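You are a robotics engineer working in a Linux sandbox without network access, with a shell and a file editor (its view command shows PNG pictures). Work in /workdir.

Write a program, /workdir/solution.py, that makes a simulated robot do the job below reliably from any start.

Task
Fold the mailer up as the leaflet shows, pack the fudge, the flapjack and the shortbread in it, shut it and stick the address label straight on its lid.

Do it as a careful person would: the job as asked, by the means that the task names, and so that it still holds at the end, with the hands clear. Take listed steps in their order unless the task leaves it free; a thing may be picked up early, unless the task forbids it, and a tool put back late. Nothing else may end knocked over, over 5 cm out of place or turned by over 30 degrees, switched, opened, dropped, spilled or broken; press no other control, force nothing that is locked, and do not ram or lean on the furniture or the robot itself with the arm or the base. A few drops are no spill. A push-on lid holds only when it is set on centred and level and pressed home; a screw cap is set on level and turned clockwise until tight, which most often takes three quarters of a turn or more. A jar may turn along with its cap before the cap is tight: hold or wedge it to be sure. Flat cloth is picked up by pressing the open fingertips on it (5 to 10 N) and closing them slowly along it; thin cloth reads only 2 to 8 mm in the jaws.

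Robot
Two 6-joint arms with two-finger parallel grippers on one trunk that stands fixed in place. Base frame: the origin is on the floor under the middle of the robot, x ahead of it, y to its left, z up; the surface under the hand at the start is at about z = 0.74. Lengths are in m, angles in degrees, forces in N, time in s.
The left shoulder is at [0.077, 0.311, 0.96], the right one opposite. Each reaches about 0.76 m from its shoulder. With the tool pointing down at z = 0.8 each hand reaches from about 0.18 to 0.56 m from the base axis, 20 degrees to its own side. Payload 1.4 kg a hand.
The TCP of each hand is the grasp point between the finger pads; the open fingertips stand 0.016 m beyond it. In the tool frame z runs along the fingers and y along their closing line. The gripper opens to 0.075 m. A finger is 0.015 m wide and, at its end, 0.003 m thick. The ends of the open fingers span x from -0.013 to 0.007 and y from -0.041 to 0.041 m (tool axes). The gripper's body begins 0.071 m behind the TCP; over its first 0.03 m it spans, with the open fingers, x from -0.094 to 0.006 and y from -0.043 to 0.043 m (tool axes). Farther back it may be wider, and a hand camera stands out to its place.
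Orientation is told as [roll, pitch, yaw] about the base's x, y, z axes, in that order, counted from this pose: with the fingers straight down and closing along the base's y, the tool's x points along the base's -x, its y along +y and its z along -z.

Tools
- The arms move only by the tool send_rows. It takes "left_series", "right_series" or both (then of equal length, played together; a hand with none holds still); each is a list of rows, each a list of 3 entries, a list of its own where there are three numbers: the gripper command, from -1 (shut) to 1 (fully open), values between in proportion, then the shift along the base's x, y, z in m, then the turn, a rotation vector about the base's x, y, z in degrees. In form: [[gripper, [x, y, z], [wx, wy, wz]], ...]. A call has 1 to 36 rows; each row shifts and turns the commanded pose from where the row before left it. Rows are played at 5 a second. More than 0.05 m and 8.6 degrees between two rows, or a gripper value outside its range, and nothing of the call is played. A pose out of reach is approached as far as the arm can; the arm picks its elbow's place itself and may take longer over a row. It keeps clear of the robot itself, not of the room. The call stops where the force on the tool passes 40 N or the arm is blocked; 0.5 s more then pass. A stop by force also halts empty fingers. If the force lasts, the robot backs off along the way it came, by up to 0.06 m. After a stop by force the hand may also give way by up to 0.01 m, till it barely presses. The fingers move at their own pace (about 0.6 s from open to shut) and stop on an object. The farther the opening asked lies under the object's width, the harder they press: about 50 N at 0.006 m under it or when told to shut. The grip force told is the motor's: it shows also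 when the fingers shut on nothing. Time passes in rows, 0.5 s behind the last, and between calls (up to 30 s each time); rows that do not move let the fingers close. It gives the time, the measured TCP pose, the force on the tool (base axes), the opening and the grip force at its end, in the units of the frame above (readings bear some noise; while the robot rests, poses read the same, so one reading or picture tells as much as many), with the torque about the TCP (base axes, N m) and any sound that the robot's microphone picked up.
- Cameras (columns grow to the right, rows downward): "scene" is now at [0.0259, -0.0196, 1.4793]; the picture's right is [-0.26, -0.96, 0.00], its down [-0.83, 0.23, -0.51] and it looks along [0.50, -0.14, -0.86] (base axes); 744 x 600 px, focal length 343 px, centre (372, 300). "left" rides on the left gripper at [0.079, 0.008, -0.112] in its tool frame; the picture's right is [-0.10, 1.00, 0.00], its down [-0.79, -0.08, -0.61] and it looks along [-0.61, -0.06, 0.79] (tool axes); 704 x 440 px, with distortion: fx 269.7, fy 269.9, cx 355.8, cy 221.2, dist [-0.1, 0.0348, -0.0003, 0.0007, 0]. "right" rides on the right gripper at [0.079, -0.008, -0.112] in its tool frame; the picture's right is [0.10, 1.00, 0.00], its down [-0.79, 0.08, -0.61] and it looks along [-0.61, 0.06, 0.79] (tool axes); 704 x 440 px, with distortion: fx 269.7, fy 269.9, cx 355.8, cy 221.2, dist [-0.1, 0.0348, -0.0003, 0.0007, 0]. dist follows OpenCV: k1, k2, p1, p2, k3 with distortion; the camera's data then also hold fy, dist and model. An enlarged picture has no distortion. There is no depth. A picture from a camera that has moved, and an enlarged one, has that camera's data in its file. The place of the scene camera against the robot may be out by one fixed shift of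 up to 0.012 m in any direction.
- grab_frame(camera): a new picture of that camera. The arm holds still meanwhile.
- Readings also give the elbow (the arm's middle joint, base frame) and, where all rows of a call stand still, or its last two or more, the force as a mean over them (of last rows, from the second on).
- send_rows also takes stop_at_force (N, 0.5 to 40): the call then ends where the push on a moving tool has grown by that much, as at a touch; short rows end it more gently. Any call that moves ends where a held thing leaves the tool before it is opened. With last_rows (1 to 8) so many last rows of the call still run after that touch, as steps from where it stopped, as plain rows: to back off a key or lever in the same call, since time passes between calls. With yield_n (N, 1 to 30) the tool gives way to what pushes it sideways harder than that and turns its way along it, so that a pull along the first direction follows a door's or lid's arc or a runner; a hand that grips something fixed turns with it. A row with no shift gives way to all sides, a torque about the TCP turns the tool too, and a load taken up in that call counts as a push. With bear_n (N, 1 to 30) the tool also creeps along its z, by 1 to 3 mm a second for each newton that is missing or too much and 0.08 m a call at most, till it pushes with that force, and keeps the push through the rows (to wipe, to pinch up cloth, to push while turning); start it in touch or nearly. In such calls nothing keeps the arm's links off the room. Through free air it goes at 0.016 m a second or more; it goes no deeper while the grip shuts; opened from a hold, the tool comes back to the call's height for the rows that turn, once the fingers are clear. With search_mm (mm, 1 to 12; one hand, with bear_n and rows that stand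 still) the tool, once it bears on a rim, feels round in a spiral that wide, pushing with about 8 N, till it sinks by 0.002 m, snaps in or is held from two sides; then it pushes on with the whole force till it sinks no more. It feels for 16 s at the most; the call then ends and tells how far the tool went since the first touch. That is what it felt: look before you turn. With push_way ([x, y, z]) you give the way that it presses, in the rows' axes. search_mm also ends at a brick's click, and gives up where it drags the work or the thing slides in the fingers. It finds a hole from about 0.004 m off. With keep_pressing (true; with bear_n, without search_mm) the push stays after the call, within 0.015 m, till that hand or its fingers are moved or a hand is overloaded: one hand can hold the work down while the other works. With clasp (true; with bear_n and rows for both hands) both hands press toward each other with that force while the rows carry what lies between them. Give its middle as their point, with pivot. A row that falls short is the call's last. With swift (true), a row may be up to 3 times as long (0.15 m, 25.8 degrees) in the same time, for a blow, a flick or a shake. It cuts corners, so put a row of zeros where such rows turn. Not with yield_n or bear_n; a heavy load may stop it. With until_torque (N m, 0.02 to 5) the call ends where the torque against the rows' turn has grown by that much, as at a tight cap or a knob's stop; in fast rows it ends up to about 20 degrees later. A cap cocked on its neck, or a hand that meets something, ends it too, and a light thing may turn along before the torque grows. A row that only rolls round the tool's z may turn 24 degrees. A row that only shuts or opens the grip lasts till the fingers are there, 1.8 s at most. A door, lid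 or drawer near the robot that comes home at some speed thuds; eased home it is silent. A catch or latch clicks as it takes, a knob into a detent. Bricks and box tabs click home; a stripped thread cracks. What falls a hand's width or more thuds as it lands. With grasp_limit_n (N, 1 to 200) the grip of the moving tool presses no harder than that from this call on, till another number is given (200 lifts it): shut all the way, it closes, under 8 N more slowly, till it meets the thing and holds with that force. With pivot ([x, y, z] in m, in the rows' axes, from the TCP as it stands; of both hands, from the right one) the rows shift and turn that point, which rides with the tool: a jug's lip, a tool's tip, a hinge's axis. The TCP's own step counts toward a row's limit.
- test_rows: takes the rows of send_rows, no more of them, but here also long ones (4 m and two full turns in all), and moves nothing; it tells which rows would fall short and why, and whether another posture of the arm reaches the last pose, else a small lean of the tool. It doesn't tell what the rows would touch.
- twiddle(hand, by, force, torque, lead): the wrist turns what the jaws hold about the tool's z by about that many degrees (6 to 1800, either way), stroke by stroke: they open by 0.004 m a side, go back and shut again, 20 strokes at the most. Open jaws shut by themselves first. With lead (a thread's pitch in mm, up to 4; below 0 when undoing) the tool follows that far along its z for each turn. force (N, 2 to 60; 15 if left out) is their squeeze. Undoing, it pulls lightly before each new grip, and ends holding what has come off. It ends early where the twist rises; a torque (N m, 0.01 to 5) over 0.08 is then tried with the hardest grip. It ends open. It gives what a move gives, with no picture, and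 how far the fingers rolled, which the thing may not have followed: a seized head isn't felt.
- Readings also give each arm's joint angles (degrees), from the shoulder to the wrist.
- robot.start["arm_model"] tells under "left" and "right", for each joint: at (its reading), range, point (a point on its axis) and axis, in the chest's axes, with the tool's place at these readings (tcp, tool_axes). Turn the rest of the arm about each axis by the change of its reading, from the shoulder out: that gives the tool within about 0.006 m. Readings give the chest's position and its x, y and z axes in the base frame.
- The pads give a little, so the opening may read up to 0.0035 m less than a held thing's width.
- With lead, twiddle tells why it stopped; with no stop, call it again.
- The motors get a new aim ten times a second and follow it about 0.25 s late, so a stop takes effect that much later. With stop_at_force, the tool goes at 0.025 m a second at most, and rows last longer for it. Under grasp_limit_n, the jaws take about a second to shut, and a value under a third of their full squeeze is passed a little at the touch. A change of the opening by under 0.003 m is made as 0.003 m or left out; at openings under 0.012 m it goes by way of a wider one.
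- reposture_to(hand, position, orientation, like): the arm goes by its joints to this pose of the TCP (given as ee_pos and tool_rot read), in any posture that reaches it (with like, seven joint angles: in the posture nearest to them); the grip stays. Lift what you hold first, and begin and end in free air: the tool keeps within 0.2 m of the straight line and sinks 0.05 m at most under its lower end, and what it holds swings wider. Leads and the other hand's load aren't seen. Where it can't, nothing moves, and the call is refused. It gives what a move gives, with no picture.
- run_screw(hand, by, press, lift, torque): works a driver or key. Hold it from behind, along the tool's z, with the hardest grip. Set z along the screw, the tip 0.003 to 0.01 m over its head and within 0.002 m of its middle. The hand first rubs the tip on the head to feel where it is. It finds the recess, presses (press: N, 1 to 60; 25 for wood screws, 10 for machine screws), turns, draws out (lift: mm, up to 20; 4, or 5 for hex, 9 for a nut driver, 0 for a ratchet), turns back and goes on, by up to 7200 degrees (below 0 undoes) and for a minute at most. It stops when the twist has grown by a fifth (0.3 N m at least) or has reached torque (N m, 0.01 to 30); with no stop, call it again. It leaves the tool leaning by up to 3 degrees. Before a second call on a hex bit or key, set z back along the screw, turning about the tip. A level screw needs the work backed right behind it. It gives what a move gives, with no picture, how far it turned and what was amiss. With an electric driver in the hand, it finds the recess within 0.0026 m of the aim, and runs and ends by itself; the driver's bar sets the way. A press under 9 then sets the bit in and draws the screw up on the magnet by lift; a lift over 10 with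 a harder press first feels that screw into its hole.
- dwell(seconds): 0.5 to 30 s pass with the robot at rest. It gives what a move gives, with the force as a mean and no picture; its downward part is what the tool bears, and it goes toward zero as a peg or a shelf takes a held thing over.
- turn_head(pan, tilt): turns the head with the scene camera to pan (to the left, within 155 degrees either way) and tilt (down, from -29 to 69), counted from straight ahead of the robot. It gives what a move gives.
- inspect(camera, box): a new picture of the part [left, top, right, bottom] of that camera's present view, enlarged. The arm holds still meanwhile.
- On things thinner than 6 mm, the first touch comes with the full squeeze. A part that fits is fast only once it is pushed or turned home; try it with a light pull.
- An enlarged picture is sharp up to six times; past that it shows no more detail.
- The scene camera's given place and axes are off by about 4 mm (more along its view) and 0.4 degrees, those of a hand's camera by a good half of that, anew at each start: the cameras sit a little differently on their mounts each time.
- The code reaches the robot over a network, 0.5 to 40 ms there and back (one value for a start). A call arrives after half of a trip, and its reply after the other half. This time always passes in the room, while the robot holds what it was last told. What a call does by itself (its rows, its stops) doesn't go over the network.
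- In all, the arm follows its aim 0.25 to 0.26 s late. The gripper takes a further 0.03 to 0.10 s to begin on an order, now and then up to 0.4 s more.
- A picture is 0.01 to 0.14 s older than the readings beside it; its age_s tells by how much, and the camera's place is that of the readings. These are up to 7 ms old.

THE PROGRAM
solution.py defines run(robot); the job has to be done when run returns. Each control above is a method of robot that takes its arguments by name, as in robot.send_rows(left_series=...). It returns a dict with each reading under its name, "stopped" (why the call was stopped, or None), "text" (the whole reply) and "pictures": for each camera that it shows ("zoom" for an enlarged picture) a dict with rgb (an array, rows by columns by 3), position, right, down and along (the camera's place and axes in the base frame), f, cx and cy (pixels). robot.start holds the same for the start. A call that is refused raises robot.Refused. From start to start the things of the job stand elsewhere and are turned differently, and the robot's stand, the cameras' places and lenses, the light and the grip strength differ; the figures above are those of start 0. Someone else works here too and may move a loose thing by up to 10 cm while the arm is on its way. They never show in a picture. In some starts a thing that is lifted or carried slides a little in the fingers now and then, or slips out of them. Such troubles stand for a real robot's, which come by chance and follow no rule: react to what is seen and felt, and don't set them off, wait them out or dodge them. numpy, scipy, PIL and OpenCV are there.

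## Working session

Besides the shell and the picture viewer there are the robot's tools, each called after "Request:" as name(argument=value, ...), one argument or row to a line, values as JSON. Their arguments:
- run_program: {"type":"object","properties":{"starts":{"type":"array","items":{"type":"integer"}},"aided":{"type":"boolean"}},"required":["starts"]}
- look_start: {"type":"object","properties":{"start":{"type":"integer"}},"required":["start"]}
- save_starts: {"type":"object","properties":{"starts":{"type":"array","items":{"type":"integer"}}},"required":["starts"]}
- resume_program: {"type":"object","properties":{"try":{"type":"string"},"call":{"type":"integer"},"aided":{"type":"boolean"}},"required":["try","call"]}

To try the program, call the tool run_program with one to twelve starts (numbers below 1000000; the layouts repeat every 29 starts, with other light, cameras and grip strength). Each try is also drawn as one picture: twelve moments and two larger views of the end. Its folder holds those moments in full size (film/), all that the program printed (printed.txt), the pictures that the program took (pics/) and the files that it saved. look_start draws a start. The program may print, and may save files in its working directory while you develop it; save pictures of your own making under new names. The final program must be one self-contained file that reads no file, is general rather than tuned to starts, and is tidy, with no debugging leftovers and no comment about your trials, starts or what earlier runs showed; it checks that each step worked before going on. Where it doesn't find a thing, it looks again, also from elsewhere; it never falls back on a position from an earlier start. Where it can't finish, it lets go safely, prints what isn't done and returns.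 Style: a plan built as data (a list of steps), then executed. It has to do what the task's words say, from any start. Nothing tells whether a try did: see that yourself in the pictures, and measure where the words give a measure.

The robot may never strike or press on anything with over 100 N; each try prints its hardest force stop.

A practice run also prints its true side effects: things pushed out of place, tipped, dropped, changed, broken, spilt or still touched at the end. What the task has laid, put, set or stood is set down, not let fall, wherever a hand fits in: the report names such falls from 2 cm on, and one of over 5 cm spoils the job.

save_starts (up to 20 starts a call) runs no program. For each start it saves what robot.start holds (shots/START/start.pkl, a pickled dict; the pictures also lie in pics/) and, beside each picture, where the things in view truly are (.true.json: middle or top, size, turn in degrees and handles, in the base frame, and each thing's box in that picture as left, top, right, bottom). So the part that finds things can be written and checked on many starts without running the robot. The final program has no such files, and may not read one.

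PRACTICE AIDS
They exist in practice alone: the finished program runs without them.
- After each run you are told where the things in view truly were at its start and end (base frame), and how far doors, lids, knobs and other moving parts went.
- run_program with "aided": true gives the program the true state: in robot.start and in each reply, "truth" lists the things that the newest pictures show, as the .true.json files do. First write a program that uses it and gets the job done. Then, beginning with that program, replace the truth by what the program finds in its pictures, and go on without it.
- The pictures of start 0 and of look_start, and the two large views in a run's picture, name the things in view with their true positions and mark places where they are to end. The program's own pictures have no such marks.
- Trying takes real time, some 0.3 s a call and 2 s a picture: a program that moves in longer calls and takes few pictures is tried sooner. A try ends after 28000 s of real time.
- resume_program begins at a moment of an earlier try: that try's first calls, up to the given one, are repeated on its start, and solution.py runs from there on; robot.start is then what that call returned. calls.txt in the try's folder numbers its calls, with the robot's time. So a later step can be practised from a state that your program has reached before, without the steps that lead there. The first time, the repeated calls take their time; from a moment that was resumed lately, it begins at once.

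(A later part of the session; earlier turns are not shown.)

```bash
cd /workdir; cat src/d_job.py
```

```text
# ---------------------------------------------------------------- the job
WORK_X = 368
WALL = 68.7
LID, FLAP = 131, 249.4
LID_TOP, LABEL_X = 70, 20
ENTRY = 110                 # the flap's angle as its edge passes the front wall
DROOP = 33                  # the label's slope as it is brought over the lid
CARRY = 42                  # the fingers' height with a sweet, just clear of the other sweets
LID_GUESSES = [dict(lid=lid, flap=flap) for lid, flap in ((90., 88.), (75., 90.), (70., 55.), (58., 60.), (46., 66.), (35., 52.))]
FRONT_GUESSES = [dict(front=angle) for angle in (0., 18., 33., 48.)]
SOLE = V(.7, 0, 18.5)       # on the level of the fingers' lowest corner, under the middle of a sweet that is held at 30 degrees


def finger(hand, width):
    """The tip of the finger that faces the lid, when the hand stands over the front wall with its camera outward."""
    return V(-2, -SIDE[hand] * (width / 2 + 1.5), 16)


class Job(Rig):
    def survey(self):
        """Finds the mailer, learns the arms' errors on it, and notes what stands round it."""
        self.park()
        self.take(self.robot.turn_head(pan=0, tilt=60))
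        self.find_blank(ez=10, wx=.4, wy=.4)
        self.calibrate()
        self.stand_aside(*SIDE)
        sweets, label = [self.locate_sweet(name) for name in TINTS], self.locate_label()
        self.blocks = [Block(sweet.middle, sweet.way, size) for sweet in sweets for size in (V(120, 88, BOARD), SWEET + BOARD * Z)]
        self.blocks.append(Block(label.middle + 38 * label.way, label.way, FEEDER))
        self.park()

    def recover(self):
        """Lets go of everything, and finds out how the mailer lies."""
        holders, self.grips = self.grips, {}
        for hand in holders:
            self.withdraw(OTHER[hand], OPEN)
            with suppress(Trouble):
                self.release_front(hand)
        if self.holds_sweet():
            with suppress(Trouble):
                self.move({'left': [self.now('left', SOLE).moved((CARD - self.now('left', SOLE).point[2]) * Z)]}, step=10, stop_at_force=15)
        for hand in SIDE:
            self.withdraw(hand, 16)
        for hand in SIDE:
            with suppress(Trouble):
                self.park(hand)
        if self.rolled:
            self.look()
        elif self.blocks:
            self.look([{}] + FRONT_GUESSES + [dict(front=65.)], front=6, back=8, bearL=10, bearR=10)

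    def locate_sweet(self, name):
        return self.search(name, 'left', lambda view, centre, radius: find_sweet(view, name, centre, radius, TABLE + BOARD), V(440, 270), 360)

    def locate_label(self):
        return self.search('label', 'right', lambda view, centre, radius: find_label(view, centre, radius, TABLE + FEEDER[2]), V(410, -400), 280)

    # ------------------------------------------------------------ the front and back walls
    def front_pinch(self, hand, x, lean, tilt, width, press=17, jaws=None, push=0):
        """One fingertip in the front crease, with the jaws that wide; the other may push on the wall's edge."""
        s = SIDE[hand]
        R = spin(X, -tilt) @ spin(Y, s * lean) @ axes(-Z, s * X)
        return Aim(V(s * x, FRONT + 1.5, CARD), R, jaws or width, finger(hand, width) + 7 * X, V(0, push, -press))

    def best_pinch(self, frame):
        """The hand, the place along the front wall and the lean that pinch it best; and their merit, which is ease less lean."""
        def merit(style):
            aims = [self.front_pinch(*style, -3, OPEN).moved(-6 * Y), self.front_pinch(*style, -2, OPEN, 0).moved(70 * Z), self.front_pinch(*style, 38, 64)]
            return min(self.ease(style[0], aims, frame), 10) - style[2] / 5

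        style = max(((hand, x, lean) for lean in (0, 10, 22) for x in (40, -40, 70, -70) for hand in SIDE), key=merit)
        return style, merit(style)

    def nudge(self):
        """Brings the front wall into easier reach: pushes the flat mailer off by its edge, or drags it under two fingertips."""
        points, yaw = self.outline(), self.box['yaw']

        def cost(by):
            x, y, _ = self.frame.origin + self.frame.R @ by
            return max(0, 10 - self.room(points, x, y, yaw)) - self.best_pinch(frame_at(x, y, yaw))[1] + norm(by) / 20

        by = min([far * V(aside, 1, 0) for far in (25, 40, 60) for aside in (0, .3, -.3)] + [V(-30, 0, 0), V(30, 0, 0), V(0, -30, 0)], key=cost)
        hand = 'left' if self.box['y'] > 0 else 'right'
        if by[1] > 0:
            on, by, press = Aim(V(0, -142, 0), spin(X, -24) @ axes(-Z, -Y), OPEN), by + 10 * Y, 4
        else:
            on, by, press = Aim(V(SIDE[hand] * 30, -20, CARD), spin(Y, SIDE[hand] * 25) @ axes(-Z, SIDE[hand] * X), OPEN, TIP + 7 * X), 2 * by, 7
        pull = press * (.7 * unit(by) - Z)
        self.move({hand: [on.moved(V(0, 60, 150)), on.moved(V(0, 10, 70)), on.moved(15 * Z)]})
        self.move({hand: [on, on._replace(force=-press * Z), on._replace(force=pull), on.moved(by, force=pull)]}, step=10, rest=1)
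        self.move({hand: [on.moved(by, force=-press * Z), on.moved(by), on.moved(by + 90 * Z)]})
        self.park(hand)

    def work_lane(self):
        """The y at which the flat mailer can be drawn near and swung up."""
        return self.lane(WORK_X, -70, [(243 * s, y, z) for s in (1, -1) for y, z in ((-120, 0), (-90, 0), (70, 0), (95, 50))] + [(-258, -10, 16)])

    def hover_over_front(self):
        """Brings a hand over the front wall of the flat mailer. Gives how it is to pinch it."""
        for wanted in (5, 2, 0, -1, -2, -3):
            share = self.find_blank()
            expected, (style, merit) = self.frame, self.best_pinch(self.frame)
            if merit < wanted:
                self.nudge()
                continue
            self.move({style[0]: [self.front_pinch(*style, -2, OPEN, 0).moved(up * Z) for up in (100, 55)]}, rest=1)
            if self.look() > .55 * share and norm(self.frame.origin - expected.origin) < 8 and self.frame.R[0] @ expected.R[0] > cos(4):
                return style
            self.park(style[0])
        raise Trouble('no hand has got over the front wall')

    def tip_front(self, style, dip):
        """Pinches the front wall from its crease to its edge, with the outer finger dipped, and tips it up by one stroke."""
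        hand, front = style[0], self.box['front']

        def pinch(*how):                # a raised wall leaves room to keep the fingertip off it
            return self.front_pinch(*style, *how).moved(np.clip((front - 8) / 4, 0, 4.5) * Y)

        self.forget_trim(hand)
        most = next((tilt for tilt in (50, 46, 42) if self.ease(hand, [pinch(tilt, 64)]) > 2), 38)
        self.move({hand: [pinch(-2, OPEN, 0).moved(14 * Z)]})
        self.settle(hand)
        self.move({hand: [pinch(-dip, OPEN, press) for press in (0, 9, 13, 17)]}, step=7, rest=1)
        if front < 10:              # a flat crease is given time to yield
            push, stages = 3, ((12, 3, 6), (17, 3, 6), (23, 3, 6), (30, 2, 4), (most, 0, 1))
        else:
            push, stages = 0, ((most, 0, 1),)
        self.move({hand: [pinch(-dip, WALL * cos(front) + 1, 17, 44, push)]}, rest=5, grasp_limit_n=14)
        span = self.arm[hand].width
        for tilt, push, rest in stages:
            self.move({hand: [pinch(tilt, span, 17, 44, push)]}, turn=4.5, rest=rest)
            if front < 28 and self.arm[hand].width < 52:
                break
        else:
            self.box['front'] = .7 * front + .45 * most - 2
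        back, span = .7 * tilt, self.arm[hand].width
        opening = [pinch(back, width, 9) for width in np.linspace(span + 5, OPEN, 4)]
        self.move({hand: [pinch(back, span, 12, 44), *opening, pinch(back / 3, OPEN, 3), pinch(-2, OPEN, 0).moved(55 * Z)]}, rest=1)

    def raise_front(self):
        """Tips the front wall up till it can be taken by its faces."""
        style = self.hover_over_front()
        for dip in (3, 3, 2.5, 3.5, 3, 2, 4, 3, 3):
            self.look_down(style[0], [{}] + FRONT_GUESSES, front=6)
            if self.box['front'] > 38:
                break
            self.tip_front(style, dip if self.box['front'] < 10 else 2)
        self.move({style[0]: [self.aim(style[0]).moved(50 * Z)]})
        if self.box['front'] < 34:
            raise Trouble('the front wall does not come up')

    def draw_in(self):
        """Draws the mailer by its front wall to the working place, and squares it there."""
        if self.box['front'] < 34:
            self.raise_front()
        y = self.work_lane()

        def ease(style):
            aims = [self.wall_pinch(*style, OPEN, 5), self.wall_pinch(*style, 0), self.wall_pinch(*style, OPEN, 5).moved(70 * Z)]
            return min(self.ease(style[0], aims), self.ease(style[0], aims, frame_at(WORK_X, y)))

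        styles = [(hand, x, 13, lean) for hand in (self.nearer_hand(y), *SIDE) for lean in (25, 35, 45) for x in (70, 40, -40, -70)]
        style = max(styles, key=lambda style: min(ease(style), 3))
        self.park(OTHER[style[0]])
        self.grip_front(*style)
        self.slide(style[0], x=WORK_X, y=y, yaw=-90)
        if style != styles[0]:
            self.free_front()

    def wall_pinch(self, hand, x, z, lean, width, gap=0):
        """Fingers astride the upright front wall, with the one inside at a gap from it."""
        s = SIDE[hand]
        return Aim(V(s * x, FRONT + 3 + gap, z), spin(X, -3) @ spin(Y, s * lean) @ axes(-Z, s * X), width, finger(hand, max(width, CARD)))

    def grip_front(self, hand, x, z, lean):
        """Sets one fingertip in the front crease and closes the other on the wall, which stands it upright."""
        def pinch(*how):
            return self.wall_pinch(hand, x, z, lean, *how)

        wide = 30 if self.rolled else OPEN
        self.forget_trim(hand)
        self.move({hand: [pinch(wide, 5).moved((130 - z) * Z), pinch(wide, 5).moved((80 - z) * Z)]})
        self.move({hand: [pinch(wide, 5)] + [pinch(width) for width in np.arange(wide - 12, 8, -7)] + [pinch(0)]}, step=25, rest=2, grasp_limit_n=200)
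        self.box['front'] = 93.
        self.attach(hand, 'front')
        self.box['front'] = 90.
        self.check_card('the front wall', hand)
        self.move({hand: [self.carry(hand)]})

    def release_front(self, hand):
        """Opens the outer finger only, so that the wall springs back without moving the mailer, and lifts the hand."""
        inner = self.aim(hand).about(finger(hand, CARD))._replace(force=np.zeros(3))
        self.box['front'] = (46., 84., 89.)[len(self.rolled)]
        self.grips.pop(hand, None)
        widths = np.arange(13, 30 if self.rolled else OPEN, 8)
        self.move({hand: [inner.moved(min(width / 8, 5) * Y, width=width, at=finger(hand, width)) for width in widths]}, rest=1)
        self.move({hand: [self.aim(hand).moved(V(SIDE[hand] * 20, 0, 105 - inner.point[2]))]})

    def hold_front(self, hand, lean=32):
        """Has that hand hold the front wall, unless it does so firmly already."""
        if hand not in self.grips or self.arm[hand].squeeze < 25:
            self.free_front()
            self.look(front=5, back=10, lid=3)
            self.grip_front(hand, *((50, 40, 40) if self.rolled else (70, 13, lean)))

    def free_front(self):
        for hand in list(self.grips):
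            self.release_front(hand)
        self.park()

    def let_go(self, hand, back):
        """Opens the jaws and draws them off along the fingers."""
        free = self.aim(hand)._replace(width=30, force=np.zeros(3))
        self.move({hand: [free]}, rest=1)
        self.move({hand: [free.moved(-back * free.R[:, 2])]})

    def slide(self, hand, **place):
        """Draws the mailer over the table by the wall in that hand."""
        start, end = (V(box['x'], box['y'], box['yaw']) for box in (self.box, dict(self.box, **place)))
        path = [self.carry(hand, x=x, y=y, yaw=yaw).moved(8 * Z) for x, y, yaw in (start, self.waypoint(start, end), end)]
        self.move({hand: path + [self.carry(hand, **place)]}, step=25, turn=4, rest=1)
        self.box.update(place)
        short = (self.now(hand).point - self.aim(hand).point) * V(1, 1, 0)
        self.shift(short)
        if norm(short) > 30:
            raise Trouble('the mailer has not got to its place')

    @staticmethod
    def nearer_hand(y):
        return 'left' if y > 8 else 'right'

    def fold_back(self):
        """Pins the back wall to the table, and swings the base over it by the front wall."""
        hand = next(iter(self.grips), self.nearer_hand(self.box['y']))
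        other, s = OTHER[hand], SIDE[hand]
        if self.box['back'] > 45:
            return
        self.hold_front(hand, 25)
        self.slide(hand, x=308, yaw=-90)

        def swing(up, wall, across, along):
            force = across * V(0, sin(up), cos(up)) + along * V(0, cos(up), -sin(up))
            return self.carry(hand, pitch=-up, front=wall - up).moved(2 * BACK * V(0, 1 - cos(up), sin(up)), force=force)

        pin = Aim(V(-s * 70, BACK + 56, CARD), spin(X, -12) @ spin(Y, -s * 25) @ axes(-Z, -s * X))
        self.move({other: [pin.moved(V(-s * 25, -10, 80)), pin.moved(15 * Z)]})
        self.move({other: [pin, pin._replace(force=-14 * Z)]}, step=8, rest=1)
        self.move({hand: [swing(up, 90 + up / 8, 2 + up / 30, 1) for up in (15, 30, 45, 60, 75, 93)]}, step=20, rest=1)
        self.insist(hand, Y, slacken=False)
        self.move({hand: [swing(93, 101, self.aim(hand).force[1], 12)]}, rest=1)
        self.insist(hand, Y, most=4, slacken=False)
        across = self.aim(hand).force[1] - 12 * cos(93)
        self.move({other: [pin, pin.moved(V(-s * 20, 10, 30)), pin.moved(V(-s * 120, 10, 130))]})
        self.move({hand: [swing(up, 102, across, along) for up, along in ((102, 10), (115, 7), (128, 5), (140, 5))]}, step=20, rest=1)
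        self.wait(10)
        back = (125, 2.5, 3), (105, 1.5, 3), (85, 0, 2), (60, 0, 0), (40, 0, 0), (20, 0, 0), (6, 0, 0)
        self.move({hand: [swing(up, 90 + up / 12, across, along) for up, across, along in back]}, step=20, rest=1)
        self.box['back'] = 65.
        self.slide(hand, x=WORK_X + 7)
        self.park(other)
        self.look([dict(back=back) for back in (65., 45., 20.)], back=6, lid=3, front=3, bearL=5, bearR=5)
        if self.box['back'] < 45:
            raise Trouble('the back wall has not stayed up')

    def set_back(self):
        """Bends the back wall nearly flat onto the base by its ear, so that it stays upright afterwards."""
        hand, other, s, ear = 'left', 'right', -1, 'bearL'
        grip = Aim(V(s * 130, BACK + 44, CARD / 2), axes(V(-s * cos(55), -sin(55), 0), Y))

        def bend(wall, kink=0, force=0):
            return self.on(ear, grip, back=wall, **{ear: -kink}).about(TIP - 20 * Z)._replace(force=-force * Z)

        self.hold_front(other)
        self.slide(other, x=WORK_X + 7, y=self.lane(WORK_X + 7, self.box['y'], [(s * 268, y, 42) for y in (-20, 10, 40)]), yaw=-90)
        astride = bend(self.box['back'] + 7, -self.box[ear])._replace(width=40)
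< truncated lines 277-605 >
...{hand: [free]}, rest=2)
        self.move({hand: [clear]}, step=15)
        self.move({hand: [clear.moved(V(s * 90, 10, 60), R=spin(Z, s * 45) @ spin(X, -30) @ clear.R)]})

    def lid_point(self, panel, reach, lid, flap=0):
        """A point on the outside of the lid or its flap, that far beyond the crease between them."""
        return self.on(panel, Aim(V(8, FLAP + reach, 0), np.eye(3)), lid=lid, flap=flap).point

    @staticmethod
    def bracket(point, tilt, width, ahead, down, finger=1):
        """The right hand with its front (1) or back (-1) fingertip at that point."""
        return Aim(point, spin(X, tilt) @ spin(Y, 20) @ axes(-Z, X), width, V(-2, finger * width / 2, 18), V(0, ahead, -down))

    def tuck_wings(self):
        """Turns both wings in at once, so that the mailer itself is not turned, and leads the lid down till they are inside."""
        def both(*steps):
            return {hand: [self.wing_grip(hand, *step) for step in steps] for hand in SIDE}

        def bear(lid, down=0):
            return self.bracket(self.lid_point('flap', 12, lid, 52 + 2 * down), 0, 30, 0, down)

        astride = both((max(self.box['wingL'], 8), self.box['lid'] + self.box['back'] - 90, 44))
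        self.move({hand: [aim.moved(-back * aim.R[:, 2]) for back in (90, 50)] for hand, (aim,) in astride.items()})
        self.settle(*SIDE)
        self.move({hand: [aim, aim._replace(width=0)] for hand, (aim,) in astride.items()}, step=15, rest=2, grasp_limit_n=200)
        self.check_card('a wing', *SIDE)
        self.move(both((25,), (45,), (65,), (80,), (93,)), turn=5, rest=1)
        self.move(both((93, 12), (92, 24), (91, 33)), step=6, turn=4, rest=1)
        self.box.update(wingL=89., wingR=89., lid=31.)
        self.leave_wing('right')
        self.look(lid=4, flap=8)
        above = bear(self.box['lid'])
        self.move({'right': [above.moved(V(150, -20, 50)), above.moved(V(0, -10, 40)), above.moved(12 * Z)]})
        self.settle('right')
        self.move({'right': [above, bear(32, 2.5)]}, step=6, rest=1)
        self.leave_wing('left')
        for each in (35, 4), (42, 4), (50, 3):
            self.move({'right': [bear(*each)]}, step=5, rest=1)
        self.insist('right', -Z, 3, 4)
        self.wait(3)
        self.move({'right': [bear(40), bear(36).moved(25 * Z), bear(36).moved(V(150, -20, 50))]}, step=25)
        self.look([dict(lid=36.), dict(lid=5., wingL=55., wingR=55.)], lid=6, flap=8)
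        if self.box['lid'] < 22:
            raise Trouble('the wings have not stayed inside')

    def pin_mailer(self, hand, x):
        """Bears on the ridge of that hand's side wall, that far from the middle, so that the mailer does not slide."""
        s = SIDE[hand]
        for more in (0, -3, 4):
            ridge = Aim(V(s * (x + more), -5, 72), spin(Y, s * 27) @ axes(-Z, -Y))
            self.move({hand: [ridge.moved(V(s * 50, 0, 60)), ridge.moved(V(s * 4, 0, 14))]})
            self.settle(hand)
            self.move({hand: [ridge._replace(force=-force * Z) for force in (0, 7, 14)]}, step=8, rest=1)
            if self.now(hand).point[2] > 67.5:
                return
        raise Trouble('the fingers slip off the ridge')

    def unpin_mailer(self, hand):
        off = self.aim(hand)._replace(force=np.zeros(3))
        self.move({hand: [off, off.moved(V(SIDE[hand] * 15, 0, 20)), off.moved(V(SIDE[hand] * 90, 0, 70))]})

    def lift_lid(self):
        """Lifts a lid that has come down with its flap outside, by a fingertip under that flap."""
        def under(lid, flap, by):
            return self.label_grip(0, 0, 30, 35).moved(self.lid_point('flap', 62, lid, flap) + V(25, *by))

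        lid, flap = self.box['lid'], self.box['flap']
        self.move({'right': [under(lid, flap, (-25, 60)), under(lid, flap, (-22, -30))]})
        self.move({'right': [under(lid, flap, (18, -30))]}, step=12)
        self.move({'right': [under(angle, 48, (20, -10))._replace(force=2 * Z) for angle in np.linspace(lid, 42, 5)]}, step=10, rest=1)
        self.wait(4)
        self.move({'right': [under(52, 50, (20, -25)), under(52, 50, (-40, -25)), under(52, 50, (-40, 50))]}, step=15)
        self.park('right')
        self.box['lid'] = 46.

    def bracketed(self):
        """The lid's and the flap's angle, by where the right hand's two fingertips lie on them."""
        front, back = (self.now('right', V(-2, side * self.arm['right'].width / 2, 18)).point - V(0, BACK, LID_TOP) for side in (1, -1))
        lid = atan(-back[1], back[2])
        flap = front + 1.5 * Y - (FLAP - LID) * V(0, -sin(lid), cos(lid))
        return lid, atan(-flap[1], flap[2]) % 360 - lid

    def tuck_flap(self):
        """Folds the flap with one fingertip, and with the other on the lid lowers the flap's edge behind the front wall."""
        hand = 'right'

        def fold(lid, flap, ahead=0, down=0, reach=42):
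            return self.bracket(self.lid_point('flap', reach, lid, flap), max(lid - 46, -3), 60, ahead, down)

        def press(lid, tilt, width, down):
            return self.bracket(self.lid_point('lid', -58, lid), tilt, width, 0, down, -1)

        self.look(LID_GUESSES[2:], lid=6, flap=8)
        self.pin_mailer('left', 91.5)
        if self.box['lid'] > 57:
            self.lift_lid()
            self.look(LID_GUESSES[2:], lid=6, flap=8)
        lid, flap = self.box['lid'] - 2, self.box['flap'] + 3
        above = fold(lid, flap)
        self.move({hand: [above.moved(45 * Z), above.moved(14 * Z)]})
        self.settle(hand)
        self.move({hand: [above]}, step=6)
        sag = 0
        for each in ((lid + 50) / 2, 68, 0, 2), (49, 82, 1.2, 2.5), (51, 96, 2.6, 2.8), (52, 106, 3.3, 2.8):
            self.move({hand: [fold(*each).moved(sag * Z)]}, step=5, rest=1)
            sag += np.clip((fold(*each).point - self.now(hand).point)[2] - 1, 0, 6)
        goal, ahead, down, before = 52, 3.3, 2.8, 0
        for _ in range(14):         # folded less the flap lands on the wall, and folded more it wedges in the jaws
            lid, flap = self.bracketed()
            if lid > 63:
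                break
            if goal > 60 and lid < before + 1 and flap < 116:
                ahead += 1.7
            elif flap > 106 or goal > 60:
                down = down + 1 if goal > lid + 3 else max(down, 3.5)
                ahead -= 1.2 if goal == 52 else .4
                goal = min(goal + 5, 69)
            ahead, before = np.clip(ahead + np.clip((ENTRY - flap) / 5, -1.5, 1), -1, 8), lid
            self.move({hand: [fold(goal, ENTRY, ahead, min(down, 9)).moved(sag * Z)]}, step=5, rest=1)
        if lid < 61:
            raise Trouble('the flap does not go in behind the front wall')
        for each in (69, 16, 68, 4), (73, 9, 75, 5), (80, 3, 75, 7):
            self.move({hand: [press(*each)]}, step=5, turn=4, rest=1)
        self.unpin_mailer('left')
        self.move({hand: [press(92, 0, 75, 10)]}, step=5, turn=4, rest=1)
        self.wait(10)
        light = self.aim(hand)._replace(force=np.zeros(3))
        self.move({hand: [light, light.moved(70 * Z)]}, step=15)
        self.park()
        if self.look(LID_GUESSES, lid=4, flap=4) < .6 or self.box['lid'] < 86 or self.box['flap'] < 80:
            raise Trouble('the lid has not stayed shut')
        self.box.update(lid=91., flap=88.)

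    # ------------------------------------------------------------ the label
    @staticmethod
    def label_grip(y, z, pitch, slant, width=0):
        """An aim for the tip of the right hand's lower finger, in the frame of a label that lies level."""
        R = spin(X, -pitch) @ axes(V(-sin(slant), cos(slant), 0), -X)
        return Aim(V(0, y, z), R, width, V(-2, -np.sign(R[2, 1]) * width / 2, 16))

    def peel_label(self):
        """Pinches the label's overhang and peels it off the feeder. Gives the slant at which the fingers hold it."""
        hand, top = 'right', FEEDER[2]
        self.stand_aside(hand)
        label = self.locate_label()
        for _ in range(3):
            feeder = frame_at(*label.middle[:2], atan(label.way[1], label.way[0]) - 90)
            style = max(((45, 15), (45, 10), (55, 15), (45, 20), (58, 20), (45, 5), (58, 27)), key=lambda style: min(5, self.ease(
                hand, [self.label_grip(y, top + z, *style, 36) for y, z in ((-68, -17), (-70, 40), (-30, 0), (-12, 70))], feeder)))
            self.move({hand: [self.label_grip(-70, top + z, *style, 36) for z in (70, 20)]}, feeder, rest=1)
            expected, label = label, find_label(self.hand_view(hand), label.middle, 170, TABLE + top)
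            if not label:
                raise Trouble('the label is not ahead of the hand')
            if norm(label.middle - expected.middle) < 12 and label.way @ expected.way > cos(8):
                break
            self.move({hand: [self.label_grip(-70, top + 70, *style, 36)]}, feeder)
        feeder = frame_at(*label.middle[:2], atan(label.way[1], label.way[0]) - 90)
        self.move({hand: [self.label_grip(-68, top - 17, *style, 36)]}, feeder)
        self.settle(hand)
        self.move({hand: [self.label_grip(-32, top - 17, *style, 36)]}, feeder, step=12, rest=1)
        self.settle(hand)
        self.move({hand: [self.label_grip(-30, top, *style, 36)]}, feeder, step=6, rest=1)
        self.move({hand: [self.label_grip(-30, top, *style, width) for width in (30, 24, 18, 12, 0)]}, feeder, rest=2, grasp_limit_n=200)
        self.move({hand: [self.label_grip(y, top + z, *style) for y, z in ((-22, 22), (-12, 48), (-12, 70))]}, feeder, step=6, rest=1)
        self.move({hand: [self.label_grip(-12, top + 100, *style)]}, feeder)
        return style[1]

    @staticmethod
    def on_label(x, y, down=0, along=0):
        """The left hand's shut fingertips on the lid, that far from the label's middle."""
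        return Aim(V(LABEL_X + x, y, LID_TOP), spin(X, 12) @ spin(Y, -45) @ axes(-Z, -Y), force=V(0, along, -down))

    def label_on_lid(self):
        """The label as it lies on the lid, in the mailer's frame; None if it is not there."""
        self.look(lid=2)
        middle = self.frame.out(self.on_label(0, 0)).point
        label = find_label(self.zoom(middle, 130), middle, 110, middle[2])
        return label and label._replace(middle=(label.middle - self.frame.origin) @ self.frame.R, way=label.way @ self.frame.R)

    def label_in_jaws(self):
        """How far the held label lies aside of the fingertip, and by how much it is turned."""
        tip = self.arm['right'].now().point
        line = hanging_label(self.zoom(tip, 130), tip, self.frame.R, DROOP)
        if not line and self.arm['right'].width < .15:
            raise Trouble('the label is not in the jaws')
        return line or (0, 0)

    def stick_label(self):
        """Lays the label on the lid from its far end on, and pins it while the fingers slide out."""
        if self.label_on_lid():
            return
        slant, pin = self.peel_label(), self.on_label(-12, 30)
        free, aside, turned = 68, 0, 0

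        def hold(rise, width=0, back=0):
            aim = self.label_grip(45 - np.sqrt(free ** 2 - min(rise, free * sin(DROOP)) ** 2) - back, LID_TOP + rise, 30, slant, width)
            return aim._replace(point=spin(Z, -turned) @ aim.point + (LABEL_X - aside) * X, R=spin(Z, -turned) @ aim.R)

        self.look(lid=2)
        self.move({'right': [hold(100), hold(60)]}, rest=1)
        aside, turned = self.label_in_jaws()
        self.move({'right': [hold(54)]})
        self.settle('right')
        self.move({'right': [hold(rise) for rise in (free * sin(DROOP), 28, 18, 6)]}, step=6, rest=1)
        self.move({'left': [pin.moved(V(-108, 0, 110)), pin.moved(40 * Z), pin.moved(12 * Z)]})
        self.move({'left': [pin, pin._replace(force=-5 * Z)]}, step=6, rest=2)
        self.move({'right': [hold(6, 20)]}, rest=2)
        self.move({'right': [hold(6, 20, 45)]}, step=6, rest=1)
        self.move({'right': [hold(6, 20, 45).moved(V(60, -10, 70))], 'left': [pin._replace(force=-5 * Z)]})
        self.move({'left': [pin, pin.moved(70 * Z)]}, step=15)
        self.park()
        if not self.label_on_lid():
            raise Trouble('the label is not on the lid')

    def rub_label(self):
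        """Rubs the label down in three strokes, while the other hand keeps the mailer in place."""
        label = self.label_on_lid()
        aside, ahead = np.clip(label.middle[:2] - V(LABEL_X, 0), -12, 12) if label else (0, 0)
        self.pin_mailer('right', 88)
        self.move({'left': [self.on_label(-120, 38).moved(110 * Z), self.on_label(0, 38).moved(40 * Z)]})
        for x in (0, -20, 20):
            stroke = [self.on_label(aside + x, ahead + y, *push) for y, *push in ((38, 0), (38, 5), (38, 5), (34, 5, -2), (-40, 5, -2), (-40, 5), (-40, 0))]
            self.move({'left': [stroke[0].moved(12 * Z)]})
            self.move({'left': stroke + [stroke[-1].moved(14 * Z)]}, step=10)
        self.move({'left': [self.aim('left').moved(V(-40, 0, 60))]})
        self.unpin_mailer('right')
        self.park()
        label = self.label_on_lid()
        if not label:
            raise Trouble('the label is not on the lid')
        print(f'The label lies {abs(atan(*label.way[:2])):.1f} degrees off straight.')


PLAN = (
    ('find the mailer and the things round it', Job.survey),
    ('raise the front wall', Job.raise_front),
    ('draw the mailer near', Job.draw_in),
    ('raise the back wall', Job.fold_back),
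    ('crease the back wall', Job.set_back),
    ('turn in the left ears', Job.fold_ears, 'left'),
    ('roll in the left wall', Job.roll_side, 'left'),
    ('press the left wall home', Job.seat_side, 'left'),
    ('turn in the right ears', Job.fold_ears, 'right'),
    ('roll in the right wall', Job.roll_side, 'right'),
    ('press the right wall home', Job.seat_side, 'right'),
    ('set the mailer ready for packing', Job.bring_to_packing),
    ('pack the fudge', Job.pack, 'fudge', 35),
    ('pack the flapjack', Job.pack, 'flapjack', -35),
    ('make room between them', Job.spread),
    ('pack the shortbread', Job.pack, 'shortbread', 0),
    ('bring the mailer between the hands', Job.bring_to_hands),
    ('fold the tuck flap', Job.fold_flap),
    ('tuck in the wings', Job.tuck_wings),
    ('tuck in the flap and shut the lid', Job.tuck_flap),
    ('stick the label on', Job.stick_label),
    ('rub the label down', Job.rub_label),
)
TRIES = 4


def attempt(job, what, step, *details):
    """Carries out a step; after trouble the hands let go and it is begun anew."""
    for _ in range(TRIES):
        try:
            step(job, *details)
            return True
        except (Trouble, job.robot.Refused) as trouble:
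            print(f'Trying to {what}: {trouble}.')
            job.recover()
    return False


def run(robot):
    job = Job(robot)
    for k, step in enumerate(PLAN):
        if not attempt(job, *step):
            print('Not done:', '; '.join(what for what, *_ in PLAN[k:]))
            return
    print('The mailer is folded, packed, shut and labelled.')
```

```bash
cd /workdir; sed -n 276,606p src/d_job.py
```

```text
        astride = bend(self.box['back'] + 7, -self.box[ear])._replace(width=40)
        self.move({hand: [astride.moved(V(s * 90, 0, 70)), astride.moved(-45 * astride.R[:, 2])]})
        self.settle(hand)
        self.move({hand: [astride, astride._replace(width=0)]}, step=15, rest=1, grasp_limit_n=200)
        self.check_card('the back ear', hand)
        self.release_front(other)
        self.park(other)
        arc = (80, 0, 4), (100, 0, 6), (120, 0, 8), (138, 14, 12), (147, 34, 16), (155, 54, 19)
        self.move({hand: [bend(*each) for each in arc]}, turn=5, rest=1)
        self.wait(12)
        self.move({hand: [bend(wall, kink, force / 2) for wall, kink, force in arc[-2:1:-1]] + [bend(105), bend(90)]}, turn=5, rest=1)
        self.let_go(hand, 60)
        self.move({hand: [self.aim(hand).moved(V(s * 90, -20, 40))]})
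        self.park()
        self.box.update(front=42., **{ear: -20.})
        self.look([dict(back=back) for back in (90., 75.)], back=6, lid=3, front=8, bearL=8, bearR=8)
        if self.box['back'] < 78:
            raise Trouble('the back wall does not stand upright')

    # ------------------------------------------------------------ the side walls
    def fold_ears(self, hand):
        """Brings that side of the mailer where the hand has room, and turns its two ears in."""
        s, side, other = SIDE[hand], 'LR'[SIDE[hand] > 0], OTHER[hand]
        self.hold_front(other)
        reach = [(s * x, y, z) for x, z in ((256, 16), (322, 60)) for y in (-40, 0, 30)]
        self.slide(other, x=380, y=self.lane(380, 0 if s > 0 else self.box['y'], reach), yaw=-90)
        self.look(back=5, lid=3, **{'bear' + side: 10})
        self.fold_ear(hand, 'back')
        if s < 0:
            self.draw_back_up(hand)
        self.fold_ear(hand, 'front')
        self.park(hand)
        ears = 'bear' + side, 'fear' + side
        self.look([dict(zip(ears, angles)) for angles in ((85., 80.), (85., 0.), (0., 80.))], back=5, lid=3, **dict.fromkeys(ears, 10))
        if min(self.box[ear] for ear in ears) < 45:
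            raise Trouble('an ear has not stayed in')

    def fold_ear(self, hand, wall):
        """Pushes an ear well past square with the shut fingers."""
        s = SIDE[hand]
        name = wall[0] + 'ear' + 'LR'[s > 0]

        def push(angle, off=5, force=0):
            face = self.on(name, Aim(V(s * 140, (BACK + 32) * (1 if wall == 'back' else -1), -off), np.eye(3), force=force * Z), **{name: angle})
            if wall == 'front':
                return face._replace(R=spin(Y, s * 38) @ axes(-Z, s * X))
            return face._replace(R=spin(Z, -s * .4 * min(angle, 150)) @ spin(Y, s * 42) @ axes(-Z, -Y))

        first = int(min(self.box[name], 0))
        start = push(first, 22)
        self.move({hand: [start.moved(V(s * 70, 0, 90)), start.moved(V(s * 30, 0, 30)), start]})
        self.move({hand: [push(angle, force=.5 + angle / 100) for angle in np.linspace(first, 164 if wall == 'back' else 134, 14)]}, rest=1)
        self.wait(8 if wall == 'back' else 4)
        self.move({hand: [push(angle, off) for angle, off in ((130, 5), (110, 8), (90, 14), (80, 24))]})
        self.move({hand: [self.aim(hand).moved(V(s * 50, -30 * (wall == 'back'), 70))]})
        self.box[name] = 80.

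    def draw_back_up(self, hand):
        """Draws the back wall upright by its folded ear."""
        grip = Aim(V(SIDE[hand] * 97, BACK + 31, 33), axes(V(0, -cos(46), -sin(46)), Z))
        astride = self.on('back', grip, back=78).moved(SIDE[hand] * 4 * X, width=42)
        self.move({hand: [astride.moved(-70 * astride.R[:, 2]), astride]})
        self.move({hand: [self.on('back', grip, back=78)]}, rest=2, grasp_limit_n=200)
        self.move({hand: [self.on('back', grip, back=angle) for angle in (84, 96)]}, turn=4, rest=2)
        self.move({hand: [self.on('back', grip, back=88)]})
        self.let_go(hand, 70)

    @staticmethod
    def over_side(hand, x, z, lean, width=0, inward=0, down=0, finger=-1):
        """The hand across its side wall, with the inner (-1) or outer (1) fingertip that far out and up."""
        s = SIDE[hand]
        R = spin(X, 15) @ spin(Y, s * lean) @ axes(-Z, -Y)
        at = V(-2, np.sign(R[0, 1]) * s * finger * (width / 2 + 1.5 * (finger < 0)), 16)
        return Aim(V(s * x, -20, z), R, width, at, V(-s * inward, 0, -down))

    def roll_side(self, hand):
        """Lifts a side wall and rolls it over the ears, with one finger on each of its halves."""
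        s, side, other = SIDE[hand], 'LR'[SIDE[hand] > 0], OTHER[hand]
        halves = [name + side for name in ('outer', 'top', 'inner')]

        def tip(*how):
            return self.over_side(hand, *how)

        def astride(z, width, inward, down, lean, x=101):
            return self.over_side(hand, x, z, lean, width, inward, down, 1)

        def braced(force):
            return [self.carry(other)._replace(force=s * force * X)]

        if hand in self.rolled:
            return
        self.hold_front(other)
        if self.box[halves[0]]:
            self.look([dict(zip(halves, angles)) for angles in ((0., 0., 0.), (25., 25., 15.), (45., 48., 45.))], **dict.fromkeys(halves, 10))
        flat = self.box[halves[0]] < 25
        self.box.update(dict.fromkeys(halves, 45.))
        if flat:
            self.move({other: [self.carry(other, roll=-s * 10).moved((98 * sin(10) + 2) * Z)], hand: [tip(262, 110, 28)]})
            self.move({hand: [tip(259, 24, 28), tip(240, 17, 34), tip(225, 16, 42)]}, step=20)
            self.move({hand: [tip(217, 52, 48)], other: [self.carry(other)]}, step=15)
            path = [tip(185, 80, 48, 20, 1, -1), tip(140, 98, 40, 50, 2.5, -.5), tip(92, 108, 25, 70, 4, 0), tip(68, 100, 18, 70, 5, 3)]
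        else:
            self.move({hand: [astride(z, OPEN, 0, 0, 55, 195) for z in (110, 32)]})
            path = [astride(32, OPEN, 1, 0, 55, 140), astride(40, OPEN, 3, 0, 50, 106), astride(52, OPEN, 4, 3, 30, 106)]
        self.move({hand: path + [tip(52, 84, 14, 66, 5, 6), tip(50, 68, 12, 62, 4, 7)], other: braced(2)}, step=12, rest=1)
        self.move({hand: [astride(54, 46, 8, 8, 8), astride(42, 40, 8, 10, 3)], other: braced(4)}, step=6, rest=1)
        self.move({hand: [astride(28, 34, 8, 10, 2), astride(16, 32, 8, 7, 2)]}, step=6, rest=1)
        self.latch(hand)
        self.rolled.append(hand)
        self.box.update(dict.fromkeys(halves + ['fear' + side, 'bear' + side], 90.), back=89.)
        self.move({hand: [self.aim(hand)._replace(width=22)]}, rest=2, grasp_limit_n=200)
        self.let_go(hand, 80)

    def latch(self, hand):
        """Squeezes the rolled wall, and slides down it with a light grip, which draws its tabs into the slots."""
        def astride(z, width, inward, down):
            return self.over_side(hand, 101, z, 0, width, inward, down, 1)

        shut, clicks = astride(18, 9, 0, 0)._replace(width=0), self.clicks
        for grip in (13, 13, 16, 10, 13, 16):
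            self.insist(hand, -Z, 4, 6, False)
            self.move({hand: [astride(16, 20, 6, 3), shut], OTHER[hand]: [self.carry(OTHER[hand])]}, step=6, rest=4, grasp_limit_n=200)
            if self.arm[hand].width < 7:
                raise Trouble('the side wall is not in the jaws')
            if self.arm[hand].width < 11:
                self.move({hand: [shut]}, rest=3, grasp_limit_n=grip)
                for force in (10, 18, 24, 30):
                    if self.clicks < clicks + 2 and self.now(hand).point[2] > 8 and self.arm[hand].squeeze < grip + 12:
                        self.move({hand: [shut._replace(force=-force * Z)]}, rest=2)
                self.move({hand: [shut.moved((self.now(hand).point - shut.point) * Z, force=-3 * Z)]}, rest=1)
            if self.clicks > clicks:
                return
            self.move({hand: [astride(16, 26, 6, 3)]}, rest=2, grasp_limit_n=200)
        raise Trouble('the tabs have not clicked into their slots')

    def seat_side(self, hand):
        """Presses a side wall home by its ridge."""
        s = SIDE[hand]
        ridge = Aim(V(s * 93, -12, 71), spin(Y, s * 10) @ axes(-Z, s * X), 40)
        self.move({hand: [ridge.moved(V(s * 10, -10, 28)), ridge.moved(12 * Z)]})
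        self.move({hand: [ridge._replace(force=-force * Z) for force in (0, 7, 14, 20)]}, step=8, rest=3)
        self.move({hand: [ridge, ridge.moved(V(s * 10, -10, 40))]})
        self.park(hand)
        if self.clicks < 2 * len(self.rolled):
            raise Trouble('one tab has not clicked into its slot')

    # ------------------------------------------------------------ packing
    def bring_to_packing(self):
        """Draws the mailer to where the left hand reaches into it, and where the lid's wing leaves that hand room at the sweets."""
        self.hold_front('left')
        self.slide('left', x=380, y=self.lane(380, -50), yaw=-90)
        self.free_front()
        self.look(back=2, lid=8, flap=5)

    def astride_sweet(self, sweet):
        """An aim astride a sweet that leans along it, as it must to fit in the mailer later; None if it is out of reach."""
        way = sweet.way * np.sign(sweet.way[1])
        for lean in (0, 4, -4, 8, -8):
            for end in (1, -1):
                R = spin(way, -lean) @ axes(-Z * cos(30) - end * way * sin(30), end * way)
                aim = self.frame.into(Aim(sweet.middle, R, 72, SOLE))
                if self.ease('left', [aim.moved(-20 * Z), aim.moved(75 * Z)]) > 1.5:
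                    return aim

    def draw_near(self, sweet):
        """Hooks a sweet that lies too far off and draws it toward the robot."""
        out = unit(cross(sweet.way, Z) * np.sign(sweet.way[1]))
        hook = self.frame.into(Aim(sweet.middle + 38 * out, axes(out * sin(42) - Z * cos(42), -out), 0, TIP + 7 * X))
        by = -80 * out @ self.frame.R
        self.move({'left': [hook.moved(by + 90 * Z), hook.moved(30 * Z)]})
        self.settle('left')
        self.move({'left': [hook, hook.moved(by), hook.moved(by * .85 + 25 * Z), hook.moved(by + 110 * Z)]}, step=12)

    def gaps_beside(self, name, sweet):
        """The room that the other sweets leave at the two long sides of this one, each toward that side."""
        view = self.zoom(sweet.middle, 150)
        others = [find_sweet(view, other, sweet.middle, 150, TABLE + BOARD) for other in TINTS if other != name]
        blocks = [Block(other.middle, other.way, SWEET) for other in others if other]
        sides = cross(sweet.way, Z), cross(Z, sweet.way)
        edge = sweet.middle * V(1, 1, 0) + np.outer((-12, 12), sweet.way)
        return sorted(((clearance(edge + SWEET[1] / 2 * side, blocks), side @ self.frame.R) for side in sides), key=lambda gap: gap[0])

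    def turn_away(self, grip, side):
        """Pushes a sweet by one corner, so that it turns away from another that lies too close on that side."""
        along = cross(side, Z) * np.sign(cross(side, Z) @ grip.R[:, 2])
        start = grip.moved(19 * side - 62 * along, width=0)
        self.move({'left': [start.moved(60 * Z), start.moved(25 * Z)]}, rest=2)
        self.settle('left')
        self.move({'left': [start, start.moved(36 * along)]}, step=8, rest=1)
        self.move({'left': [start.moved(25 * along), start.moved(25 * along + 70 * Z)]})

    def hover_over_sweet(self, name):
        """Brings the left hand over a sweet. Gives an aim astride it at which the fingers miss the other sweets."""
        hand, earlier = 'left', None
        for _ in range(5):
            expected = self.locate_sweet(name)
            grip, ((gap, side), (other_gap, _)) = self.astride_sweet(expected), self.gaps_beside(name, expected)
            if not grip:
                self.draw_near(expected)
            elif gap < 7:
                self.turn_away(grip, side)
            else:
                self.move({hand: [grip.moved(90 * Z), grip.moved(34 * Z - 30 * grip.R[:, 2])]}, rest=1)
                sweet = find_sweet(self.hand_view(hand), name, expected.middle, 170, TABLE + BOARD) or earlier
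                earlier = expected          # where glare hides it from the hand, two like finds of the scene camera will do
                grip = sweet and norm(sweet.middle - expected.middle) < 15 and abs(sweet.way @ expected.way) > cos(10) and self.astride_sweet(sweet)
                if grip:
                    near, far = (min((room - 3) / 2, 12) for room in (gap, other_gap))
                    return grip.moved((near - far) / 2 * side, width=SWEET[1] + near + far)
            self.stand_aside(hand)
        raise Trouble(f'the hand has not got over the {name}')

    def pick(self, name):
        """Takes a sweet by its long sides. Gives how high above its foot the fingers hold it."""
        hand, grip = 'left', self.hover_over_sweet(name)
        self.move({hand: [grip.moved(22 * Z)]})
        self.settle(hand)
        self.move({hand: [grip, grip.moved(-22 * Z)]}, step=10, rest=1)
        floor = self.now(hand).point[2]
        if floor > BOARD + 9:
            raise Trouble(f'the fingers have not got past the {name}')
        grip = grip.moved((floor + 5 - grip.point[2]) * Z)
        self.move({hand: [grip.moved(4 * Z), grip]})
        self.move({hand: [grip._replace(width=0)]}, rest=3, grasp_limit_n=12)
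        height = self.now(hand).point[2] - floor
        self.check_held(name)
        self.move({hand: [grip.moved((CARRY - grip.point[2]) * Z, width=0)]})
        self.check_held(name)
        return height

    def holds_sweet(self):
        arm = self.arm['left']
        return not arm.aim.width and abs(arm.width - SWEET[1]) < 7 and arm.squeeze > 3

    def check_held(self, name):
        if not self.holds_sweet() or self.arm['left'].squeeze < 9:
            raise Trouble(f'the {name} is not firmly in the jaws')

    def packed(self, name):
        return share_inside(self.zoom(self.frame.origin, 190), name, self.frame) > .3

    def pack(self, name, x):
        """Lays a sweet in the mailer, that far from its middle. The last one goes between the others, which the fingers cannot pass."""
        hand = 'left'
        self.stand_aside(hand)
        if self.packed(name):
            return
        if norm(V(self.box['x'] - 380, self.box['y'] - self.lane(380, -50))) > 30 or abs(self.box['yaw'] + 90) > 12:
            self.bring_to_packing()
            self.stand_aside(hand)
        height = self.pick(name)
        inside = Aim(V(x, 3, CARD + height if x else CARD + SWEET[2] - 2), axes(V(0, sin(30), -cos(30)), -Y), 0, SOLE)
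        beside = max((inside._replace(point=V(-225, y, CARRY)) for y in range(-20, 70, 10)), key=lambda aim: min(self.ease(hand, [aim]), 8))
        self.move({hand: [beside]})
        self.check_held(name)
        self.look(lid=8)
        low, high, over = (inside._replace(point=point) for point in (V(-195, 0, CARRY + 12), V(-160, -8, 94), V(x, -5, 98)))
        if self.ease(hand, [low, over, inside]) < 0:
            raise Trouble('the mailer has been moved out of reach')
        self.move({hand: [low, high, over, over, inside.moved(25 * Z)]}, step=45)
        if self.holds_sweet():
            self.settle(hand)
            self.move({hand: [inside.moved(-2 * Z)]}, step=10, rest=1)
            self.move({hand: [inside._replace(width=55)]}, rest=2)
            self.move({hand: [inside.moved(25 * Z, width=55)]}, step=12)
        self.leave_box()
        if not self.packed(name):
            raise Trouble(f'the {name} is not in the mailer')

    def spread(self):
        """Parts the first two sweets with the opening jaws."""
        hand = 'left'
        inside = Aim(V(0, 13, CARD + 3), axes(V(0, sin(38), -cos(38)), -Y), 0, TIP + 7 * X)
        self.move({hand: [inside.moved(V(-150, -40, 110)), inside.moved(V(0, -20, 100)), inside.moved(28 * Z)]}, rest=1)
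        self.settle(hand)
        self.move({hand: [inside]}, step=10, rest=1, grasp_limit_n=200)
        if self.now(hand).point[2] > CARD + 12:
            raise Trouble('the fingers have not got between the sweets')
        self.move({hand: [inside._replace(width=width) for width in (12, 22, 32, 40, 46)]}, rest=1)
        if self.arm[hand].width < 41:
            raise Trouble('the sweets do not part')
        self.move({hand: [inside.moved(25 * Z, width=42)]}, step=12)
        self.leave_box()

    def leave_box(self):
        now = self.aim('left')
        above = now.moved(V(0, -15, 105 - now.point[2]))
        self.move({'left': [above, above.moved(V(-170, -20, 20))]})

    # ------------------------------------------------------------ shutting
    def bring_to_hands(self):
        self.hold_front('left')
        self.slide('left', x=450, y=self.lane(450, -25), yaw=-90)
        self.free_front()

    def fold_flap(self, hand='right'):
        """Takes the tuck flap by its faces and tips it past square, bearing down on the lid so that the mailer stays put."""
        self.look(lid=8, flap=5)
        s, upright = SIDE[hand], 90 - self.box['back']

        def hold(angle, lid=0, width=0, force=0):
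            grip = Aim(V(s * 22, FLAP + 44, CARD / 2), axes(V(-s * sin(33), -cos(33), 0), s * X), width)
            return self.on('flap', grip, lid=upright + lid, flap=angle)._replace(force=-force * Z)

        astride = hold(16, self.box['lid'] - upright, 50).moved(12 * Y)
        self.move({hand: [astride.moved(V(s * 70, -50, 70)), astride.moved(-45 * astride.R[:, 2])]})
        self.settle(hand)
        self.move({hand: [astride, astride.moved(-6 * Y, width=28), hold(12, 4)]}, step=12, rest=2, grasp_limit_n=200)
        self.check_card('the tuck flap', hand)
        self.move({hand: [hold(35, 0, 0, 3), hold(60, -3, 0, 5), hold(80, -6, 0, 5), hold(98, -10, 0, 5)]}, turn=5, rest=1)
        self.wait(6)
        self.move({hand: [hold(78, -4, 0, 3), hold(56), hold(56, 0, 24), hold(56, 0, 24)]})
        free = self.aim(hand)
        self.move({hand: [free.moved(-35 * free.R[:, 2]), free.moved(V(s * 120, -40, 50))]})
        self.box['lid'] = upright + 2
        self.park()
        self.look([dict(flap=flap) for flap in (53., 10.)], lid=8, flap=12)
        if self.box['flap'] < 30:
            raise Trouble('the tuck flap has sprung back')

    def wing_grip(self, hand, angle, lid=0, width=0):
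        s = SIDE[hand]
        wing = 'wing' + 'LR'[s > 0]
        aim = Aim(V(s * 127, LID + 78, CARD / 2), axes(V(-s * cos(37), -sin(37), 0), -Y), width, force=angle / 60 * Z * (width == 0))
        return self.on(wing, aim, **{wing: angle, 'lid': 90 - self.box['back'] + lid})

    def leave_wing(self, hand):
        s, free = SIDE[hand], self.aim(hand)._replace(width=13, force=np.zeros(3))
        clear = free.moved(-34 * free.R[:, 2] + s * 3 * X)
        self.move({hand: [free]}, rest=2)
        self.move({hand: [clear]}, step=15)
```

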